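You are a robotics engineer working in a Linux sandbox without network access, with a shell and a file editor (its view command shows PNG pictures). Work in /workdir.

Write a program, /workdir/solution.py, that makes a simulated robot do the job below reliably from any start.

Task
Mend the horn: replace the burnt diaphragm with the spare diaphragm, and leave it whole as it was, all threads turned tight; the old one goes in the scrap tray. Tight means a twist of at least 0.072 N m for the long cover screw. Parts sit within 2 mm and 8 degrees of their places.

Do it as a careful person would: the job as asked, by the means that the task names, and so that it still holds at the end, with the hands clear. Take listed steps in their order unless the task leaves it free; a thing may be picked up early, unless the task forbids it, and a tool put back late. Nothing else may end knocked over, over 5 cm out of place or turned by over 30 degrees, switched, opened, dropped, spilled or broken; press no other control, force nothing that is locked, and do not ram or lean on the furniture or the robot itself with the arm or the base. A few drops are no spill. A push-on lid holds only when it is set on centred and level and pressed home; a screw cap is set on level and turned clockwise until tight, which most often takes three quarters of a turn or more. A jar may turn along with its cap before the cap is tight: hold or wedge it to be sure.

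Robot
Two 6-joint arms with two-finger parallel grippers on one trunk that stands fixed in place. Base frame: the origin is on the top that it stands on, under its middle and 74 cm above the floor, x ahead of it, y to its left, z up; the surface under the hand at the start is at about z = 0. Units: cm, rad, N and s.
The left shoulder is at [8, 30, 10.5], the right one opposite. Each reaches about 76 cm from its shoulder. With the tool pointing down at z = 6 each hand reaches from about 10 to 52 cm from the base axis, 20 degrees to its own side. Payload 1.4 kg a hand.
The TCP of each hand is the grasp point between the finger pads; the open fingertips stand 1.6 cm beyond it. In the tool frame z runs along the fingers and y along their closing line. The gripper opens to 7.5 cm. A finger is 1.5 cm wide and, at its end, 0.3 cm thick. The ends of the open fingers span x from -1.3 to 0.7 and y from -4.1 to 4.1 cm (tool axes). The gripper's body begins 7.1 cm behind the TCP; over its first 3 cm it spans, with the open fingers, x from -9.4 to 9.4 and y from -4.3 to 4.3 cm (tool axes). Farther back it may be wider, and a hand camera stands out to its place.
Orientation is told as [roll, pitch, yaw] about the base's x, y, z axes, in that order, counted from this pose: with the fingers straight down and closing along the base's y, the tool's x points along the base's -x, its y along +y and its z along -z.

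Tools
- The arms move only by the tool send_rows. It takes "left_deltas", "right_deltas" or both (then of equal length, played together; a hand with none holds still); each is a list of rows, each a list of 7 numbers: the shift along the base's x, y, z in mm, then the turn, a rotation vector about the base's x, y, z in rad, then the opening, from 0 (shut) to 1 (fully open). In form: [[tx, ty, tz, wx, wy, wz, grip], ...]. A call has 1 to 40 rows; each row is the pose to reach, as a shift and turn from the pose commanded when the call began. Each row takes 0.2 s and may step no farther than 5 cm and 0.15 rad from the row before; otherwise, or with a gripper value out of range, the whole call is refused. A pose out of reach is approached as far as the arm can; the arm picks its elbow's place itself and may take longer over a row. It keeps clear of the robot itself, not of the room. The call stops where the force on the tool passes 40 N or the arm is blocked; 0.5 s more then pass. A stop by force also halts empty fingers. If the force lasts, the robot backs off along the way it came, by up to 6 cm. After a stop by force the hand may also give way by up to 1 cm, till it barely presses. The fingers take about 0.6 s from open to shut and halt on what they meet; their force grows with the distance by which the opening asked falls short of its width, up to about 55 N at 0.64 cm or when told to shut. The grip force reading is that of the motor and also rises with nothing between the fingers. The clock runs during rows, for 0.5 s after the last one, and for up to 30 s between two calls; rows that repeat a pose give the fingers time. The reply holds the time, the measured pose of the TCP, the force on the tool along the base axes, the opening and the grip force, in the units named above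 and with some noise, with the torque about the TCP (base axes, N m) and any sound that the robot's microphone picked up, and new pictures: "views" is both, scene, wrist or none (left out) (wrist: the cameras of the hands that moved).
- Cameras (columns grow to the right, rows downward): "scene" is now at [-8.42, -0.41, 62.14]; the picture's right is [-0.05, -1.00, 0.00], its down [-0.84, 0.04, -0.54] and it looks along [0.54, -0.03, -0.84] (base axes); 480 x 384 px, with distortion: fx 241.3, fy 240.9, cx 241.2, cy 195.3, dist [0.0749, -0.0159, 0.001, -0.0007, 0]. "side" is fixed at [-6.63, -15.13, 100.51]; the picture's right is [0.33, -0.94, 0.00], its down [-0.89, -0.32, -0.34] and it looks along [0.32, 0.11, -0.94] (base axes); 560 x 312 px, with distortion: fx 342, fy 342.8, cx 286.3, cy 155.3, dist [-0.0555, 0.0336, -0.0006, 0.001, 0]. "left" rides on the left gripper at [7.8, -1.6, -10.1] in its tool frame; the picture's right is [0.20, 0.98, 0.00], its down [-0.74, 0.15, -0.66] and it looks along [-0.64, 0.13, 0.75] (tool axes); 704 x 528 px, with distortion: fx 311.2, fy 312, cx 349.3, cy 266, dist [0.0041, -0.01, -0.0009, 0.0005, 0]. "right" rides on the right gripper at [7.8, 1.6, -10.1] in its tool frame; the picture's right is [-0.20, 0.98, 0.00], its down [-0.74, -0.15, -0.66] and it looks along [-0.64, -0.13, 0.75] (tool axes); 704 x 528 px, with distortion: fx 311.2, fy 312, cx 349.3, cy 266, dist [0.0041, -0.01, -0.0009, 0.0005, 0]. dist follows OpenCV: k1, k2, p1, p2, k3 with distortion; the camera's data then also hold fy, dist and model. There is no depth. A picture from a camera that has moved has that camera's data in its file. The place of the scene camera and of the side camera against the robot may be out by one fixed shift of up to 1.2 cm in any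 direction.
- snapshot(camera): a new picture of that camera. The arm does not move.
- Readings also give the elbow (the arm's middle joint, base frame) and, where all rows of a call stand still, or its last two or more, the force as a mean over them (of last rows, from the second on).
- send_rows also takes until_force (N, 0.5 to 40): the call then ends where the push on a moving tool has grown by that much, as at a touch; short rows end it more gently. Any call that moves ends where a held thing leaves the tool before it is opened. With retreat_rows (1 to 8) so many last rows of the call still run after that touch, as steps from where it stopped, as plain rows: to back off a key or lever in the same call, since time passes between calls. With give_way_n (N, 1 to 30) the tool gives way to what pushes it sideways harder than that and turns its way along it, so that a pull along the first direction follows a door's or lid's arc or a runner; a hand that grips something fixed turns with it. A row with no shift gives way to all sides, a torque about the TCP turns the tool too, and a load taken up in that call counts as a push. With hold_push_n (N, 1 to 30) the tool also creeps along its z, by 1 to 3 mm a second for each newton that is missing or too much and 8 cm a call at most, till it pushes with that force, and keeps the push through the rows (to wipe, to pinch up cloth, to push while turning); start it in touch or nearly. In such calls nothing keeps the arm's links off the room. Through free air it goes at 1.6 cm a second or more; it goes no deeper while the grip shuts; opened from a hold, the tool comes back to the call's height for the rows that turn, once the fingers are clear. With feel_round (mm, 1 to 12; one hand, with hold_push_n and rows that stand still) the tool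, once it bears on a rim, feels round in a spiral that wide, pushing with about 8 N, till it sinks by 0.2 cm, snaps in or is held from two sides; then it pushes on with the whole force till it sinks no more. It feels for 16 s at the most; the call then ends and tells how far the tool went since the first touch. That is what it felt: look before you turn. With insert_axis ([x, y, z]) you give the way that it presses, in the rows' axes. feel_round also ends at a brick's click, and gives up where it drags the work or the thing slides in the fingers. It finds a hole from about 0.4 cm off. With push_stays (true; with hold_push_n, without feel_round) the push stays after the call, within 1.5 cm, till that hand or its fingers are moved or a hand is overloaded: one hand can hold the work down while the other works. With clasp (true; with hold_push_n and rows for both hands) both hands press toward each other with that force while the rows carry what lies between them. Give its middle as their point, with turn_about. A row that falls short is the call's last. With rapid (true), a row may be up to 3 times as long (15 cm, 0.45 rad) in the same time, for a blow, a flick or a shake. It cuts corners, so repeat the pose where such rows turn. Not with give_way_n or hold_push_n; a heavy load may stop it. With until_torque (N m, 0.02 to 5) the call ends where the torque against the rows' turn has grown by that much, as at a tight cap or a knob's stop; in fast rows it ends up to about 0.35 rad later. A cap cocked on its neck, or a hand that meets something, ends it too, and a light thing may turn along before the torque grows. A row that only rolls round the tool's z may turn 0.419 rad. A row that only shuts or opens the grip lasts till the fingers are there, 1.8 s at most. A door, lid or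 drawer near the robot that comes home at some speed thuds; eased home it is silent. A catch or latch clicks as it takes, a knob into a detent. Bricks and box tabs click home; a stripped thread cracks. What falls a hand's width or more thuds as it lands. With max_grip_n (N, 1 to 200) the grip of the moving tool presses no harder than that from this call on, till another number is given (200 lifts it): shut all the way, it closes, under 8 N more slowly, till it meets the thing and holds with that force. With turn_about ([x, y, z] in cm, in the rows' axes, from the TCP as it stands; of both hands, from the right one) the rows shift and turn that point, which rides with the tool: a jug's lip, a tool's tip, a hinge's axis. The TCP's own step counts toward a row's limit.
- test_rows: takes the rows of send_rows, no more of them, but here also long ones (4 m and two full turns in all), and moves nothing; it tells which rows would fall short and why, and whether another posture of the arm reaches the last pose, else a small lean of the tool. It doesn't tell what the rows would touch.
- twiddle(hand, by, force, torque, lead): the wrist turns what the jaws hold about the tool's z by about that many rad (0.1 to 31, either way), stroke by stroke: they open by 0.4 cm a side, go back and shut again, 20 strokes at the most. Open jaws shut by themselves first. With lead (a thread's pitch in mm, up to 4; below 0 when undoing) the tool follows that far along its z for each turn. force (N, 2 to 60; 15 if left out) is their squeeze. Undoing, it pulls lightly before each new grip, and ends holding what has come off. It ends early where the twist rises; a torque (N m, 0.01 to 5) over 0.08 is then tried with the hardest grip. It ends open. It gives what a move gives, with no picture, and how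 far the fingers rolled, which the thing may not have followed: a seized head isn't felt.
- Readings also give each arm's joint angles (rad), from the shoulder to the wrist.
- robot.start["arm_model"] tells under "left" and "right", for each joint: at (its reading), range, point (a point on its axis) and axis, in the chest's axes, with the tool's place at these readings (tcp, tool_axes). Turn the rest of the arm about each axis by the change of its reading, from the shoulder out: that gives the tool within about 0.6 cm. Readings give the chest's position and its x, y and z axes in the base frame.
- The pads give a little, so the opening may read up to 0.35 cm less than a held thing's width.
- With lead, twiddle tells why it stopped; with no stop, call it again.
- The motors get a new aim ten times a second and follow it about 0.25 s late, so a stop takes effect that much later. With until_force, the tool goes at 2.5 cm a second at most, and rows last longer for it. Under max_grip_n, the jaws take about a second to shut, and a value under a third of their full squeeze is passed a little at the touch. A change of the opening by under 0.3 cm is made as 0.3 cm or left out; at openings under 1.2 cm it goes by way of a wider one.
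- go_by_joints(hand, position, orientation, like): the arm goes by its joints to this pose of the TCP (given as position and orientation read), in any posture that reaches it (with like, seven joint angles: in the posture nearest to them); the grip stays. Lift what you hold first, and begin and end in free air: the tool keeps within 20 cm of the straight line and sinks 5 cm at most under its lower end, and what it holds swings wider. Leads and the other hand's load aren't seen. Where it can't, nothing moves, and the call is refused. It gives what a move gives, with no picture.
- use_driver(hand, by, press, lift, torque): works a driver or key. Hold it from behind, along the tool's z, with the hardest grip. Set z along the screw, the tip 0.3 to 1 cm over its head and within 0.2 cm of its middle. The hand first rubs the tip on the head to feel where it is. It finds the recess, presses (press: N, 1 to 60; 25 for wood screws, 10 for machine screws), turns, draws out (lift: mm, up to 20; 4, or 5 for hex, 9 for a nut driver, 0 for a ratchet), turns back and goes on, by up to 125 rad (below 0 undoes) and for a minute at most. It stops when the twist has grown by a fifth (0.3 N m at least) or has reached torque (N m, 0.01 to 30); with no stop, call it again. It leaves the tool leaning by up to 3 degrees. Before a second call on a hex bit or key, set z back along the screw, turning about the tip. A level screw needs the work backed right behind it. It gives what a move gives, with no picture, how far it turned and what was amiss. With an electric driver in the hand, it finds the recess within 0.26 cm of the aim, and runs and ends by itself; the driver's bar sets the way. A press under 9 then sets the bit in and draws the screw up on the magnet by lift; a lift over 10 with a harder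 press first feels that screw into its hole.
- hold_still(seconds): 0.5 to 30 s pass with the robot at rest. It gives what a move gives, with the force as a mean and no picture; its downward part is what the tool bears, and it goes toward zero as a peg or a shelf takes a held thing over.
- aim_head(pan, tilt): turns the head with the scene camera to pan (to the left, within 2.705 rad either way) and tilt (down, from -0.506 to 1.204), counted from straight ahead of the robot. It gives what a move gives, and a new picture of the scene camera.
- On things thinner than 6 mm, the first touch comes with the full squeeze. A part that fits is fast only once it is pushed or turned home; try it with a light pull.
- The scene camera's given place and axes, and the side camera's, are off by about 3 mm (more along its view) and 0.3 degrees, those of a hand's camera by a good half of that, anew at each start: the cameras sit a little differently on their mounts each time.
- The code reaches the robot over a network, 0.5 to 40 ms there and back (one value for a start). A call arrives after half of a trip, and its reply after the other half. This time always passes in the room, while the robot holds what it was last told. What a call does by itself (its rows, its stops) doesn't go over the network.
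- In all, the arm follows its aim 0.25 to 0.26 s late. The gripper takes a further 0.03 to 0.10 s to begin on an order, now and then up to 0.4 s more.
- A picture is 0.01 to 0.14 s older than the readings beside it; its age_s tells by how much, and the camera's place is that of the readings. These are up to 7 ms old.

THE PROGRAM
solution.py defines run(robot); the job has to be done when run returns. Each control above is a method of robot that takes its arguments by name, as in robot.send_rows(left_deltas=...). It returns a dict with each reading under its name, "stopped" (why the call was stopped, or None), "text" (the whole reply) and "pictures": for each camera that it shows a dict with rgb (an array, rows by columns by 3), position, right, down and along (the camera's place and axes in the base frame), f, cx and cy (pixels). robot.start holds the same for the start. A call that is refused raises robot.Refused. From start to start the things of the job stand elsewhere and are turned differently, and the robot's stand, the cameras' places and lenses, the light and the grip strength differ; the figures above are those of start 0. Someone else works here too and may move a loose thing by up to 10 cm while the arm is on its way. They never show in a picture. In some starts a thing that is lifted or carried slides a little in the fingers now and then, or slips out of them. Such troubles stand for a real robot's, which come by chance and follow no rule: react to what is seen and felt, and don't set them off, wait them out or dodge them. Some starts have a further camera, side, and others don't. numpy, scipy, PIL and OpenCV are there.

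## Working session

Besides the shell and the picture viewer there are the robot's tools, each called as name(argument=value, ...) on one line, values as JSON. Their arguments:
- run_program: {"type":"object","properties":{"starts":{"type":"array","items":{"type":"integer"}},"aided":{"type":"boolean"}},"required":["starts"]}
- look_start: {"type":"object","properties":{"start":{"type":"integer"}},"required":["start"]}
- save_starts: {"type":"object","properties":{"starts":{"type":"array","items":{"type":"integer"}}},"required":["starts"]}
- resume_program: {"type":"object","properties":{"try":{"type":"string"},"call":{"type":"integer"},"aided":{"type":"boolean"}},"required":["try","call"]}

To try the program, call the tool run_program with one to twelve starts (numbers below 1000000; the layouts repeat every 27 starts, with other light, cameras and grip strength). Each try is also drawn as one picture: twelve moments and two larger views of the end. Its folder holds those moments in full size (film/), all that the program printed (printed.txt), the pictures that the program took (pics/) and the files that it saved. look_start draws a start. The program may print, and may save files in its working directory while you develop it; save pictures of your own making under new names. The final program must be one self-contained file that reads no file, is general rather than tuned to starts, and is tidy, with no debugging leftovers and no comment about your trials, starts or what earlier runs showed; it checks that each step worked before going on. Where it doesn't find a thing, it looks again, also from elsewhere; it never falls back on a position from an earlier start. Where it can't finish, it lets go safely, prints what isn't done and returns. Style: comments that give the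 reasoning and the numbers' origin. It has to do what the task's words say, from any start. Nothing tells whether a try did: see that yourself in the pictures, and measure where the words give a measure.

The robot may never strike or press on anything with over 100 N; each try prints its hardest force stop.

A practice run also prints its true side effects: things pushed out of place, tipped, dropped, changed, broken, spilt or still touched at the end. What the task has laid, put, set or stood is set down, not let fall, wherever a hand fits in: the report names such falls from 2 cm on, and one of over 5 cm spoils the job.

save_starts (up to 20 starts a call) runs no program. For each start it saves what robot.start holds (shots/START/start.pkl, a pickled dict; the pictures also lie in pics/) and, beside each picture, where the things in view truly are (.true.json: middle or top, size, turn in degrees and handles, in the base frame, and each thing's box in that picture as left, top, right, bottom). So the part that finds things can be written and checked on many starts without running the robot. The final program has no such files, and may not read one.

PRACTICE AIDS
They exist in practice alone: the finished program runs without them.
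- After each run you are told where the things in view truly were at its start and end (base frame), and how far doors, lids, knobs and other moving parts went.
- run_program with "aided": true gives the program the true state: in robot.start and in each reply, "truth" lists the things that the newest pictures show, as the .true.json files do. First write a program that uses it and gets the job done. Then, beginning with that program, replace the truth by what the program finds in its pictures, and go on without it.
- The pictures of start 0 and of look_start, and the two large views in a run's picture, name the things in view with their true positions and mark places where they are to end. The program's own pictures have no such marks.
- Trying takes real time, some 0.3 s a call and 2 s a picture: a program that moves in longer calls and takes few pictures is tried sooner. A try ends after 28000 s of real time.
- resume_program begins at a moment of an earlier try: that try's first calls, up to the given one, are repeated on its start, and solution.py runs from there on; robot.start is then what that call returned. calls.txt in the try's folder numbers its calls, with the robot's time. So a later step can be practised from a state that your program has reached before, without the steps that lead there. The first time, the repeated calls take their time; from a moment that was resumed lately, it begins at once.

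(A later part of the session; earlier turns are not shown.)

```bash
cd /workdir && ls -la . dev runs && cat solution.py && cat dev/base.py dev/kin.py
```

```text
.:
total 36
drwxr-xr-x  8 agent agent 4096 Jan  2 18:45 .
drwxr-xr-x 22 root  root  4096 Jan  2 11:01 ..
drwxr-xr-x  3 agent agent 4096 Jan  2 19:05 dev
drwxr-xr-x  2 agent agent 4096 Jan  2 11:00 pics
drwxr-xr-x 10 agent agent 4096 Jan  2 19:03 runs
drwxr-xr-x 42 agent agent 4096 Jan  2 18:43 shots
-rw-r--r--  1 agent agent  951 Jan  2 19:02 solution.py
drwxr-xr-x  3 agent agent 4096 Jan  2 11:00 start0
drwxr-xr-x  2 agent agent 4096 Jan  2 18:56 v

dev:
total 68
drwxr-xr-x 3 agent agent  4096 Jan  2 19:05 .
drwxr-xr-x 8 agent agent  4096 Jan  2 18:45 ..
drwxr-xr-x 2 agent agent  4096 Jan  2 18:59 __pycache__
-rw-r--r-- 1 agent agent  1788 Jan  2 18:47 base.py
-rw-r--r-- 1 agent agent   601 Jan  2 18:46 cam.py
-rw-r--r-- 1 agent agent  2954 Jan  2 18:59 ex.py
-rw-r--r-- 1 agent agent  2835 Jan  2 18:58 fing.py
-rw-r--r-- 1 agent agent   915 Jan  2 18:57 finger0.pkl
-rw-r--r-- 1 agent agent 10525 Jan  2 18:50 fit.py
-rw-r--r-- 1 agent agent  1503 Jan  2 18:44 kin.py
-rw-r--r-- 1 agent agent   798 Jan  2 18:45 mont.py
-rw-r--r-- 1 agent agent  3227 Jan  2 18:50 t1.py
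-rw-r--r-- 1 agent agent  2916 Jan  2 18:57 t2.py
-rw-r--r-- 1 agent agent   753 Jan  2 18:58 t3.py
-rw-r--r-- 1 agent agent   976 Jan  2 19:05 t4.py

runs:
total 40
drwxr-xr-x 10 agent agent 4096 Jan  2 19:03 .
drwxr-xr-x  8 agent agent 4096 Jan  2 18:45 ..
drwxr-xr-x  4 agent agent 4096 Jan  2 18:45 003_start0
drwxr-xr-x  4 agent agent 4096 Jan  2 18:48 004_start0
drwxr-xr-x  4 agent agent 4096 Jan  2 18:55 005_start0
drwxr-xr-x  4 agent agent 4096 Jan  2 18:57 006_start0
drwxr-xr-x  4 agent agent 4096 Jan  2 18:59 007_start0
drwxr-xr-x  4 agent agent 4096 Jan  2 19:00 008_start0
drwxr-xr-x  4 agent agent 4096 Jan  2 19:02 009_start0
drwxr-xr-x  4 agent agent 4096 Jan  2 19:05 010_start0
import sys,os
sys.path.insert(0,'/workdir/dev')
from ex import *
def tipof(b):
    b.last={**b.last,**b.r.snapshot(camera='left')}; keep(b)
    t=truth(b.last,'electric cross screwdriver shaft')[0]; return np.array(t['pivot']),np.array(t['axis'])
def run(robot):
    robot.start=robot.hold_still(seconds=.5)
    b=X(robot,'/workdir/runs/009_start0/state.pkl'); H=b.H[:3,3]
    b.move('left',H+[-5.5,4.5,13],tool(-.95,.65))
    S=H+BOLT[2]
    for dz in (2.,.6,.6):
        tip,ax=tipof(b); print('tip',tip,ax)
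        T=b.true('right'); loc=app(inv(T),tip)
        R=rot(np.cross(ax,[0,0,1]))@T[:3,:3]
        b.fine('right',frame(R,S+[0,0,10.7+dz]-R@loc),loc)
    tip,ax=tipof(b); print('tip',tip,ax); b.show('right')
    b.save()
    try:
        o=robot.use_driver(hand='right',by=-60,press=10,lift=4); brief(o)
    except robot.Refused as e: print('refused',e)
    tip,ax=tipof(b); print('tip',tip,ax); show_truth(b.last,'long','horn','electric')
import numpy as np, cv2, pickle, os, time
from scipy.spatial.transform import Rotation as Rot
R0=np.diag([-1.,1,-1])
def ori(r,p,y): return Rot.from_euler('xyz',[r,p,y]).as_matrix()@R0
def rpy(R): return Rot.from_matrix(R@R0).as_euler('xyz')
class Bot:
    def __init__(s,robot):
        s.r=robot; s.last=robot.start; s.grip={h:min(1,robot.start[h+'_gripper_width']/7.5) for h in ('left','right')}
    def pose(s,h):
        return np.array(s.last[h+'_position'],float),ori(*s.last[h+'_orientation'])
    def rows(s,h,p,R,g=None,step=3.,astep=.12,n=1):
        p0,Rr=s.pose(h)
        d=np.array(p,float)-p0; w=Rot.from_matrix(R@Rr.T).as_rotvec()
        n=int(max(n,np.ceil(np.linalg.norm(d)/step),np.ceil(np.linalg.norm(w)/astep)))
        if g is not None: s.grip[h]=g
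        return [list(d*10*k/n)+list(w*k/n)+[s.grip[h]] for k in range(1,n+1)]
    def move(s,h,p,R,g=None,step=3.,astep=.12,n=1,**kw):
        rows=s.rows(h,p,R,g,step,astep,n)
        s.last=s.r.send_rows(**{h+'_deltas':rows},**kw)
        s.show(h,p)
        return s.last
    def show(s,h,p=None):
        L=s.last
        print(h,'t',L['t'],'aim',None if p is None else np.round(p,2),'at',L[h+'_position'],L[h+'_orientation'],'F',L[h+'_ft_force'],'w',L[h+'_gripper_width'],L[h+'_finger_force'],'q',L[h+'_joint angles'],'STOP' if L['stopped'] else '',L['stopped'] or '')
    def snap(s,c):
        o=s.r.snapshot(camera=c); return o['pictures'][c]
LOG=[]
def keep(b,tag=''):
    L=dict(b.last); L['tag']=tag; LOG.append(L); pickle.dump(LOG,open('log.pkl','wb'))
def tool(az,tilt,spin=0):
    """tool leaning outward by tilt in the vertical plane of azimuth az, spun about the vertical"""
    return Rot.from_euler('z',az).as_matrix()@Rot.from_euler('y',-tilt).as_matrix()@Rot.from_euler('z',spin).as_matrix()@R0
import numpy as np, pickle
from scipy.spatial.transform import Rotation as Rot
from scipy.optimize import least_squares
d=pickle.load(open('/workdir/shots/0/start.pkl','rb'))
AM=d['arm_model']
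R0=np.diag([-1.,1,-1])
def fk(side,q):
    m=AM[side]; p=np.array(m['tcp'],float); R=np.array(m['tool_axes'],float).T
    for i in range(6,-1,-1):
        if i==2: continue
        a=np.array(m['axis'][i]);a=a/np.linalg.norm(a); c=np.array(m['point'][i])
        Ri=Rot.from_rotvec(a*(q[i]-m['at'][i])).as_matrix()
        p=c+Ri@(p-c); R=Ri@R
    return p+np.array([0,0,10.5]),R
def ori(r,p,y): return Rot.from_euler('xyz',[r,p,y]).as_matrix()@R0
def ik(side,p,R,q0=None):
    m=AM[side]; idx=[0,1,3,4,5,6]
    lo=np.array([m['range'][i][0] for i in idx]);hi=np.array([m['range'][i][1] for i in idx])
    q=np.array(m['at'] if q0 is None else q0)
    def f(x):
        qq=q.copy();qq[idx]=x
        pp,RR=fk(side,qq)
        return np.r_[pp-p,20*Rot.from_matrix(RR@R.T).as_rotvec()]
    s=least_squares(f,np.clip(q[idx],lo+1e-3,hi-1e-3),bounds=(lo,hi))
    q[idx]=s.x
    return q,np.linalg.norm(s.fun)
if __name__=='__main__':
    for z in (2,10,15,20,25,28,30,32,34,36,38,40,42):
        ok=[]
        for r in range(4,62,2):
            q,e=ik('right',np.array([6+r,-30,z]),ori(0,0,0))
            if e<0.02: ok.append(r)
        print(z,ok[:1],ok[-1:])
    for r in (22,30,36,42):
      for z in (10,20,30,35,40):
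        q,e=ik('right',np.array([6+r,-30,z]),ori(0,0,0)); print(r,z,q.round(2),round(e,2))
```

```bash
cd /workdir && cat dev/fit.py dev/fing.py
```

```text
import numpy as np, cv2
from scipy.spatial.transform import Rotation as Rot

def frame(R=np.eye(3), p=(0,0,0)):
    T=np.eye(4); T[:3,:3]=R; T[:3,3]=p; return T
def inv(T): return frame(T[:3,:3].T,-T[:3,:3].T@T[:3,3])
def app(T,X): return np.asarray(X,float)@T[:3,:3].T+T[:3,3]
def rot(w): return Rot.from_rotvec(w).as_matrix()
def rvec(R): return Rot.from_matrix(R).as_rotvec()
def rz(a): return rot([0,0,a])

class View:
    def __init__(s,pic,hidden=None):
        s.pic=pic; s.f=np.array([pic['f'],pic.get('fy',pic['f'])]); s.c=np.array([pic['cx'],pic['cy']])
        s.dist=np.array(pic.get('dist',np.zeros(5)),float)
        A=np.array([pic['right'],pic['down'],pic['along']],float).T
        s.T=frame(Rot.from_matrix(A).as_matrix(),pic['position'])
        rgb=pic['rgb'].astype(np.float32); s.rgb=rgb
        r,g,b=rgb[...,0],rgb[...,1],rgb[...,2]
        s.ycc=cv2.GaussianBlur(np.dstack([.3*r+.5*g+.2*b,b-(r+g)/2,r-g]),(0,0),.7)
        s.h,s.w=r.shape
        s.hidden=np.zeros((s.h,s.w),bool) if hidden is None else hidden
    def px(s,X):
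        x=X[...,:2]/np.maximum(X[...,2:],.1); k1,k2,p1,p2,k3=s.dist
        a,b=x[...,0],x[...,1]; r2=np.minimum(a*a+b*b,3.)
        k=1+r2*(k1+r2*(k2+r2*k3))
        return np.stack([a*k+2*p1*a*b+p2*(r2+2*a*a),b*k+p1*(r2+2*b*b)+2*p2*a*b],-1)*s.f+s.c
    def ray(s,uv):
        uv=np.asarray(uv,float); x=(uv-s.c)/s.f
        for _ in range(6):
            X=np.concatenate([x,np.ones_like(x[...,:1])],-1); x=x+(uv-s.px(X))/s.f
        return np.concatenate([x,np.ones_like(x[...,:1])],-1)
    def free(s,uv,m=4):
        u,v=np.round(uv).astype(int).T
        ok=(u>=m)&(v>=m)&(u<s.w-m)&(v<s.h-m)
        return ok&~s.hidden[v.clip(0,s.h-1),u.clip(0,s.w-1)]
    def sample(s,uv):
        uv=uv.astype(np.float32)
        return cv2.remap(s.ycc,uv[...,0],uv[...,1],cv2.INTER_LINEAR,borderMode=cv2.BORDER_REPLICATE)

# material: mean and spread of (luma, blueness, redness)
MAT={'table':((160,-30,5),(40,12,6)),'black':((30,-2,0),(12,5,4)),'steel':((115,-15,3),(40,22,6)),
     'blue':((55,50,-22),(22,14,9)),'red':((85,-45,110),(30,20,25)),'wood':((135,-65,40),(35,15,12)),
     'chrome':((120,-8,0),(60,12,6)),'grey':((55,-2,0),(14,6,4)),'gold':((95,-50,12),(50,20,10)),
     'white':((165,-20,3),(35,12,6)),'green':((70,-5,-65),(22,12,18)),'pink':((150,-10,55),(35,12,12))}
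NAMES=list(MAT); MEAN=np.array([MAT[k][0] for k in NAMES],float); SPREAD=np.array([MAT[k][1] for k in NAMES],float)

def cyl(m,r,z0,z1,x=0.,y=0.,bore=0.,edges='tbs',step=.3): return dict(kind='cyl',m=NAMES.index(m),g=np.array([x,y,r,r,z0,z1],float),bore=bore,edges=edges,step=step)
def box(m,hx,hy,z0,z1,x=0.,y=0.,round=0.,edges='tbs',step=.3): return dict(kind='box',m=NAMES.index(m),g=np.array([x,y,hx,hy,z0,z1],float),round=round,edges=edges,step=step)

def _slab(o,d,lo,hi):
    a,b=(lo-o)/d,(hi-o)/d
    return np.minimum(a,b),np.maximum(a,b)
def _round(o,d,r):
    a=(d**2).sum(1); b=d@o; q=b*b-a*(o@o-r*r); s=np.sqrt(np.maximum(q,0))
    return np.where(q>0,(-b-s)/a,np.inf),np.where(q>0,(-b+s)/a,-np.inf)
def cast(scene,rays):
    """depth, material and face of the first solid on each camera ray; scene = [(solids, pose in camera)]"""
    depth=np.full(len(rays),np.inf); mat=np.zeros(len(rays),int); face=np.full(len(rays),-1); k=0
    for solids,T in scene:
        o=inv(T)[:3,3]; d=rays@T[:3,:3]; d=np.where(abs(d)<1e-9,1e-9,d)
        for s in solids:
            x,y,hx,hy,z0,z1=s['g']; k+=1
            a,b=_slab(o[2],d[:,2],z0,z1); top=a
            if s['kind']=='cyl':
                c,e=_round(o[:2]-(x,y),d[:,:2],hx); a,b=np.maximum(a,c),np.minimum(b,e); side=1
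                if s['bore']:
                    c,e=_round(o[:2]-(x,y),d[:,:2],s['bore']); a=np.where((a>c)&(a<e),e,a)
            else:
                c,e=_slab(o[0],d[:,0],x-hx,x+hx); f,g=_slab(o[1],d[:,1],y-hy,y+hy)
                a,b=np.maximum(a,np.maximum(c,f)),np.minimum(b,np.minimum(e,g)); side=1+(c>f)
            hit=(a<b)&(a>0)&(a<depth)
            depth[hit]=a[hit]; mat[hit]=s['m']; face[hit]=(3*k+np.where(a==top,0,side))[hit]
    return depth,mat,face

def outline(solids,eye):
    """rows: solid, u, v, height fraction, tangent xyz"""
    out=[]
    for i,s in enumerate(solids):
        x,y,hx,hy,z0,z1=s['g']; st=s['step']; E=s['edges']
        levels=[1.]*('t' in E)+[0.]*('b' in E)
        up=np.linspace(0,1,int((z1-z0)/st)+3)[1:-1]
        if s['kind']=='cyl':
            a=np.linspace(0,2*np.pi,max(16,int(2*np.pi*hx/st)),endpoint=False); c,n=np.cos(a),np.sin(a)
            for f in levels: out.append(np.c_[0*a+i,c,n,0*a+f,-n,c,0*a])
            for f in [1.]*('i' in E)+[0.]*('j' in E):
                q=s['bore']/hx; out.append(np.c_[0*a+i,q*c,q*n,0*a+f,-n,c,0*a])
            e=eye[:2]-(x,y); L=np.hypot(*e)
            if 's' in E and L>1.05*hx:
                for b in np.arctan2(e[1],e[0])+np.array([1,-1])*np.arccos(hx/L):
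                    out.append(np.c_[0*up+i,0*up+np.cos(b),0*up+np.sin(b),up,0*up,0*up,0*up+1])
        else:
            for sg in (1,-1):
                for f in levels:
                    a=np.linspace(-1,1,int(2*hx/st)+3)[1:-1]*(1-s['round']/hx); out.append(np.c_[0*a+i,a,0*a+sg,0*a+f,0*a+1,0*a,0*a])
                    a=np.linspace(-1,1,int(2*hy/st)+3)[1:-1]*(1-s['round']/hy); out.append(np.c_[0*a+i,0*a+sg,a,0*a+f,0*a,0*a+1,0*a])
                if 's' in E:
                    for sh in (1,-1): out.append(np.c_[0*up+i,0*up+sg,0*up+sh,up,0*up,0*up,0*up+1])
    return np.vstack(out)
def place(G,S):
    g=G[S[:,0].astype(int)]
    return np.c_[g[:,0]+g[:,2]*S[:,1],g[:,1]+g[:,3]*S[:,2],g[:,4]+(g[:,5]-g[:,4])*S[:,3]]

def edges(v,solids,T,others=()):
    """visible outline points with a change of material across them"""
    S=outline(solids,inv(T)[:3,3]); X=place(np.array([s['g'] for s in solids]),S); C=app(T,X)
    uv=v.px(C); ok=(C[:,2]>2)&v.free(uv); S,X,C,uv=S[ok],X[ok],C[ok],uv[ok]
    t=v.px(app(T,X+.01*S[:,4:]))-uv; t/=np.linalg.norm(t,axis=1,keepdims=True)+1e-9; n=np.c_[-t[:,1],t[:,0]]
    scene=[(solids,T)]+list(others); r=C/C[:,2:]; e=np.c_[n/v.f,0*n[:,0]]; N=len(r)
    d,m,_=cast(scene,np.vstack([r+.4*e,r-.4*e,r+2*e,r-2*e])); d=d.reshape(4,N); m=m.reshape(4,N)
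    ok=(np.maximum(d[0],d[1])>C[:,2]-.15)&(np.minimum(d[0],d[1])>C[:,2]-.6)&(m[0]!=m[1])&(m[0]==m[2])&(m[1]==m[3])
    diff=MEAN[m[0]]-MEAN[m[1]]; w=diff/(SPREAD[m[0]]**2+SPREAD[m[1]]**2)
    sep=(w*diff).sum(1); ok&=sep>2.
    w=w/np.maximum(sep,1e-9)[:,None]
    return dict(S=S[ok],X=X[ok],uv=uv[ok],n=n[ok],w=w[ok],depth=C[ok,2])

def response(v,E,offs,shift=np.zeros(2)):
    """edge strength along each normal, 1 = the full step expected"""
    n=E['n']; t=np.c_[n[:,1],-n[:,0]]
    P=E['uv'][:,None]+shift+offs[None,:,None]*n[:,None]
    g=sum(v.sample(P+k*t[:,None]+n[:,None]*1.2)-v.sample(P+k*t[:,None]-n[:,None]*1.2) for k in (-1.5,0,1.5))/3
    return (g*E['w'][:,None]).sum(2)

def match(v,E,reach):
    offs=np.arange(-reach,reach+.01,.5); r=response(v,E,offs)
    peak=np.zeros_like(r,bool); peak[:,1:-1]=(r[:,1:-1]>=r[:,:-2])&(r[:,1:-1]>r[:,2:])
    sc=np.where(peak,np.minimum(r,.6)*(1-.5*(offs/reach)**2),-1); j=sc.argmax(1).clip(1,len(offs)-2); i=np.arange(len(r))
    a,b,c=r[i,j-1],r[i,j],r[i,j+1]
    off=offs[j]+.25*(a-c)/np.minimum(a-2*b+c,-1e-6)
    wt=np.where(sc[i,j]>0,np.clip((b-.1)/.3,0,1),0)
    return np.where(wt>0,off,0),wt

def shift_search(v,E,reach):
    k=slice(None,None,max(1,len(E['uv'])//250)); uv,n,w=E['uv'][k],E['n'][k],E['w'][k]
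    im=cv2.GaussianBlur(v.ycc,(0,0),1.8); gx=cv2.Sobel(im,-1,1,0)*.6; gy=cv2.Sobel(im,-1,0,1)*.6
    gx[v.hidden]=0; gy[v.hidden]=0
    gx,gy=[cv2.copyMakeBorder(g,*[reach]*4,cv2.BORDER_CONSTANT) for g in (gx,gy)]
    sc=0
    for (a,b),(nx,ny),ww in zip(np.round(uv).astype(int),n,w):
        win=np.s_[b:b+2*reach+1:2,a:a+2*reach+1:2]
        sc=sc+np.clip((gx[win]*nx+gy[win]*ny)@ww,-.15,.45)
    j,i=np.unravel_index(sc.argmax(),sc.shape)
    return np.array([2*i-reach,2*j-reach],float),sc.max()/len(uv)

def bump(T,x,c):
    """T turned by x[3:] about the camera-frame point c and shifted by x[:3]"""
    R=rot(x[3:]); return frame(R,c-R@c+x[:3])@T

def fit(v,solids,T0,search=0,spread=(1.,.1),others=(),reaches=(9,7,5,4,3,2.5,2.5),Tp=None,round=False):
    T=T0; Tp=T0 if Tp is None else Tp
    if search:
        E=edges(v,solids,T,others)
        if len(E['X'])<12: return None
        sh,_=shift_search(v,E,search); m=E['uv'].mean(0); a,b=v.ray(np.array([m,m+sh]))
        w=np.cross(a,b)/np.linalg.norm(a)/np.linalg.norm(b); T=frame(rot(w))@T
    W=np.r_[[1/spread[0]]*3,[1/spread[1]]*3]
    for reach in reaches:
        E=edges(v,solids,T,others)
        if len(E['X'])<12: return None
        off,wt=match(v,E,reach); aim=E['uv']+off[:,None]*E['n']; mid=E['X'].mean(0)
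        for _ in range(3):
            C=app(T,E['X']); c=app(T,mid); uv=v.px(C); r=((aim-uv)*E['n']).sum(1)
            g=np.stack([((v.px(C+1e-3*e)-uv)*E['n']).sum(1)*1e3 for e in np.eye(3)],1)
            J=np.c_[g,np.cross(C-c,g)]
            w=wt/(1+(r/(reach/4))**2)**2/(reach/2.5)**2
            r0=np.r_[app(Tp,mid)-c,rvec(Tp[:3,:3]@T[:3,:3].T)]
            H=J.T@(J*w[:,None])+np.diag(W**2)
            T=bump(T,np.linalg.solve(H,J.T@(w*r)+W**2*r0),c)
    good=(wt>.3)&(abs(r)<1.)
    return dict(T=T,share=good.mean(),count=int(good.sum()),rms=np.sqrt((w*r*r).sum()/(w.sum()+1e-9)),E=E,aim=aim,wt=wt,r=r,cov=np.linalg.inv(H),good=good)

def draw(v,F,sc=2,pad=25,flip=True):
    im=cv2.resize(np.clip(v.rgb[:,:,::-1]*np.where(v.hidden,.6,1.2)[...,None],0,255).astype(np.uint8),None,fx=sc,fy=sc,interpolation=cv2.INTER_CUBIC)
    Fs=F if isinstance(F,list) else [F]; al=[]
    for F in Fs:
        uv=v.px(app(F['T'],F['E']['X'])); al.append(uv)
        for p,g in zip(uv,F['good']): cv2.circle(im,tuple(np.round(((p+.5)*sc-.5)*16).astype(int)),14,(0,255,0) if g else (0,0,255),-1,cv2.LINE_AA,4)
    uv=np.vstack(al)
    lo=np.maximum((uv.min(0)-pad)*sc,0).astype(int); hi=((uv.max(0)+pad)*sc).astype(int)
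    im=im[lo[1]:hi[1],lo[0]:hi[0]]
    return np.ascontiguousarray(im[::-1,::-1] if flip else im)
def sheet(ims,path,cols=4,size=480,labels=None):
    rows=(len(ims)+cols-1)//cols; M=np.zeros((rows*size,cols*size,3),np.uint8)
    for k,i in enumerate(ims):
        s=size/max(i.shape[:2]); i=cv2.resize(i,None,fx=s,fy=s,interpolation=cv2.INTER_AREA if s<1 else cv2.INTER_CUBIC)[:size,:size].copy()
        if labels: cv2.putText(i,str(labels[k]),(3,14),0,.5,(0,255,255),1)
        M[k//cols*size:k//cols*size+i.shape[0],k%cols*size:k%cols*size+i.shape[1]]=i
    cv2.imwrite(path,M)
from fit import *
# right hand, tool frame, y from the finger's inner face
OUT_A=np.array([[-4.93,-.22,-3.15],[-.70,-.01,1.66],[.49,-.06,1.87],[.64,-.28,1.74],[.65,-.75,-1.02],[.57,-2.36,-4.70],[.42,-2.49,-6.74]])
OUT_B=np.array([[.58,2.50,-6.10],[.61,2.50,-5.22],[.63,.74,-1.02],[.63,.26,1.78],[.39,.02,2.05],[-1.08,-.04,1.14],[-6.37,.30,-4.77]])
OUT_A=OUT_A-[0,0,0];OUT_B=OUT_B-[0,0,0]
def fingers(hand,width):
    m=[1,1 if hand=='right' else -1,1]
    return [(OUT_A-[0,width/2,0])*m,(OUT_B+[0,width/2,0])*m]
def hidden(v,M,hand,width,grow=5):
    m=np.zeros((v.h,v.w),np.uint8); sg=[1,1 if hand=='right' else -1,1]; C=inv(M)
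    A,B=fingers(hand,width)
    plate=np.array([[.5,-2.5-width/2,-6.7],[.6,3.7-width/2,-6.2],[-2,3.7-width/2,-6.2],[.6,3.7-width/2,-7.6],[.5,-2.5-width/2,-7.2]])*sg
    body=np.array([[.7,-4.4,-7.4],[.7,4.4,-7.4],[-8,4.4,-7],[-8,-4.4,-7],[2,4.4,-12],[2,-4.4,-12]])
    root=np.array([[.6,2.5+width/2,-6.1],[-6,3.2+width/2,-5.5],[-8,3.2+width/2,-7.2],[-8,width/2,-7.2],[.6,width/2,-6.1]])*sg
    for P in (A,B): cv2.fillPoly(m,[v.px(app(C,P)).round().astype(np.int32)],1)
    for P in (plate,body,root,np.vstack([A[[0,5,6]],plate[:1]]),np.vstack([B[[0,6]],root])): cv2.fillConvexPoly(m,cv2.convexHull(v.px(app(C,P)).round().astype(np.int32)),1)
    m[470:,150:560]=1
    return cv2.dilate(m,cv2.getStructuringElement(cv2.MORPH_ELLIPSE,(2*grow+1,)*2))>0
def fit_mount(vs,hand,widths,M0):
    C=inv(M0); X=[];Tn=[];K=[]
    for k,w in enumerate(widths):
        for P in fingers(hand,w):
            for a,b in zip(P[:-1],P[1:]):
                n=max(2,int(np.linalg.norm(b-a)/.15))
                for f in np.linspace(0,1,n+2)[1:-1]:
                    x=a+f*(b-a)
                    if x[0]>-3: X.append(x);Tn.append((b-a)/np.linalg.norm(b-a));K.append(k)
    X,Tn,K=map(np.array,(X,Tn,K)); v=vs[0]; C0=C
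    W=np.r_[[1/.2]*3,[1/.004]*3]
    for reach in (10,8,6,4,3,2.5,2.5):
        uv=v.px(app(C,X)); t=v.px(app(C,X+.01*Tn))-uv; t/=np.linalg.norm(t,axis=1,keepdims=True); n=np.c_[t[:,1],-t[:,0]]*(1 if hand=='left' else -1)
        n[X[:,1]*(1 if hand=='right' else -1)>0]*=1
        off=np.zeros(len(X));wt=off.copy()
        for k,v in enumerate(vs):
            off[K==k],wt[K==k]=match(v,dict(uv=uv[K==k],n=n[K==k],w=np.tile([1/90,0,0],((K==k).sum(),1))),reach)
        aim=uv+off[:,None]*n
        for _ in range(3):
            P=app(C,X); uv=v.px(P); r=((aim-uv)*n).sum(1)
            g=np.stack([((v.px(P+1e-3*e)-uv)*n).sum(1)*1e3 for e in np.eye(3)],1); J=np.c_[g,np.cross(P,g)]
            w=wt/(1+(r/(reach/4))**2)**2/(reach/2.5)**2
            D=C0@inv(C); r0=np.r_[D[:3,3],rvec(D[:3,:3])]
            C=bump(C,np.linalg.solve(J.T@(J*w[:,None])+np.diag(W**2),J.T@(w*r)+W**2*r0),np.zeros(3))
    good=(wt>.3)&(abs(r)<1)
    return inv(C),dict(T=C,E=dict(X=X),good=good,share=good.mean())
```

```bash
cd /workdir && cat dev/ex.py dev/mont.py; cat start0/pics/000_scene.json; ls start0 start0/pics shots/0 shots/0/pics
```

```text
from base import *
from fing import *
np.set_printoptions(suppress=True,precision=2,linewidth=170)
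BOLT=[4.1*np.array([np.cos(a),np.sin(a),0]) for a in (0,2*np.pi/3,-2*np.pi/3)]
HORN=[box('black',6,8,0,.4,round=1.,edges='tb',step=.5),cyl('black',3.,0,4.8,edges=''),cyl('black',4.8,0,1.6,edges=''),cyl('steel',5.02,4.8,5.4),cyl('black',5.2,5.4,7.0),cyl('steel',5.,7.,7.8),cyl('red',.4,7.8,7.81,0,-4.4,step=.15,edges='t')]
COVER=[cyl('blue',3.93,7.8,10.18),cyl('blue',1.95,10,11.7)]+[cyl('blue',.68,7.8,10.3,*b[:2]) for b in BOLT]
HEADS=[cyl('chrome',.42,10.3,10.62,*b[:2],edges='') for b in BOLT]
def truth(L,name):
    return [t for t in L.get('truth',[]) if t['name']==name]
class X(Bot):
    def __init__(s,robot,state=None):
        super().__init__(robot); s.M={}; s.Err={'left':np.eye(4),'right':np.eye(4)}; s.cmd={}
        if state: s.__dict__.update(pickle.load(open(state,'rb')))
        else:
            for h in ('left','right'):
                v=View(robot.start['pictures'][h]); M0=inv(s.read(h))@v.T
                s.M[h],F=fit_mount([v],h,[s.last[h+'_gripper_width']],M0)
            t=truth(robot.start,'speaker horn')[0]['centre']; s.H=frame(p=[t[0],t[1],0])
    def save(s,name='state.pkl'): pickle.dump({k:v for k,v in s.__dict__.items() if k not in('r','last')},open(name,'wb'))
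    def read(s,h): p,R=s.pose(h); return frame(R,p)
    def true(s,h): return s.Err[h]@s.read(h)
    def view(s,h):
        s.last={**s.last,**s.r.snapshot(camera=h)} if h not in s.last.get('pictures',{}) else s.last
        keep(s); v=View(s.last['pictures'][h]); v.hidden=hidden(v,s.M[h],h,s.last[h+'_gripper_width']); return v
    def locate(s,h,model=None,search=0,tag=None):
        v=s.view(h); F=fit(v,model or HORN+COVER+HEADS,inv(s.true(h)@s.M[h])@s.H,search=search,spread=(1,.1) if search else (.3,.02))
        old=s.true(h); s.Err[h]=s.H@inv(F['T'])@inv(s.M[h])@inv(s.read(h))
        print('locate',h,'share %.2f n %d'%(F['share'],F['count']),'moved',s.true(h)[:3,3]-old[:3,3],np.degrees(rvec(s.true(h)[:3,:3]@old[:3,:3].T)),'tcp in horn',app(inv(s.H),s.true(h)[:3,3]))
        if tag: cv2.imwrite(tag+'.png',draw(v,F))
        return F
    def go(s,h,T,g=None,**kw):
        D=inv(s.Err[h])@T; return s.move(h,D[:3,3],D[:3,:3],g,**kw)
    def fine(s,h,T,point=(0,0,0),tol=.06,n=8):
        for k in range(n):
            e=app(T,point)-app(s.true(h),point)
            if np.linalg.norm(e)<tol: break
            D=inv(s.Err[h])@T; r=s.rows(h,D[:3,3],D[:3,:3]); s.last=s.r.send_rows(**{h+'_deltas':r})
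        print('fine',k,app(T,point)-app(s.true(h),point),np.degrees(rvec(T[:3,:3]@s.true(h)[:3,:3].T)))
def show_truth(L,*names):
    for t in L.get('truth',[]):
        if any(n in t['name'] for n in names): print('   T',{k:v for k,v in t.items() if k not in('box','moves','shut_open')})
def brief(o): print('REPLY',o['stopped'],' | '.join(l for l in o['text'].split('\n') if not l.startswith(('left_','chest','head','right_elbow'))))
import cv2,sys,numpy as np
# usage: mont.py out cols scale rot(0/1) files...   file may be path:x0,y0,x1,y1
out,cols,sc,rot=sys.argv[1],int(sys.argv[2]),float(sys.argv[3]),int(sys.argv[4])
ims=[]
for f in sys.argv[5:]:
    p=f.split(':'); im=cv2.imread(p[0])
    if len(p)>1:
        x0,y0,x1,y1=map(int,p[1].split(',')); im=im[y0:y1,x0:x1]
    if rot: im=im[::-1,::-1]
    im=cv2.resize(im,None,fx=sc,fy=sc,interpolation=cv2.INTER_CUBIC if sc>1 else cv2.INTER_AREA)
    cv2.putText(im,p[0].split('/')[-1][:-4],(4,14),0,.5,(0,255,255),1)
    ims.append(im)
h=max(i.shape[0] for i in ims);w=max(i.shape[1] for i in ims)
rows=(len(ims)+cols-1)//cols
M=np.zeros((rows*h,cols*w,3),np.uint8)
for k,i in enumerate(ims): M[k//cols*h:k//cols*h+i.shape[0],k%cols*w:k%cols*w+i.shape[1]]=i
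cv2.imwrite(out,M)
{"position": [-8.42, -0.41, 62.14], "right": [-0.0534, -0.9986, 0.0], "down": [-0.8417, 0.045, -0.5381], "along": [0.5373, -0.0287, -0.8429], "f": 241.3, "cx": 241.2, "cy": 195.3, "fy": 240.9, "dist": [0.0749, -0.0159, 0.001, -0.0007, 0], "model": "radial", "age_s": 0.029}shots/0:
pics
start.pkl

shots/0/pics:
000_left.json
000_left.png
000_left.true.json
000_right.json
000_right.png
000_right.true.json
000_scene.json
000_scene.png
000_scene.true.json
000_side.json
000_side.png
000_side.true.json

start0:
pics

start0/pics:
000_left.json
000_left.png
000_right.json
000_right.png
000_scene.json
000_scene.png
000_side.json
000_side.png
```

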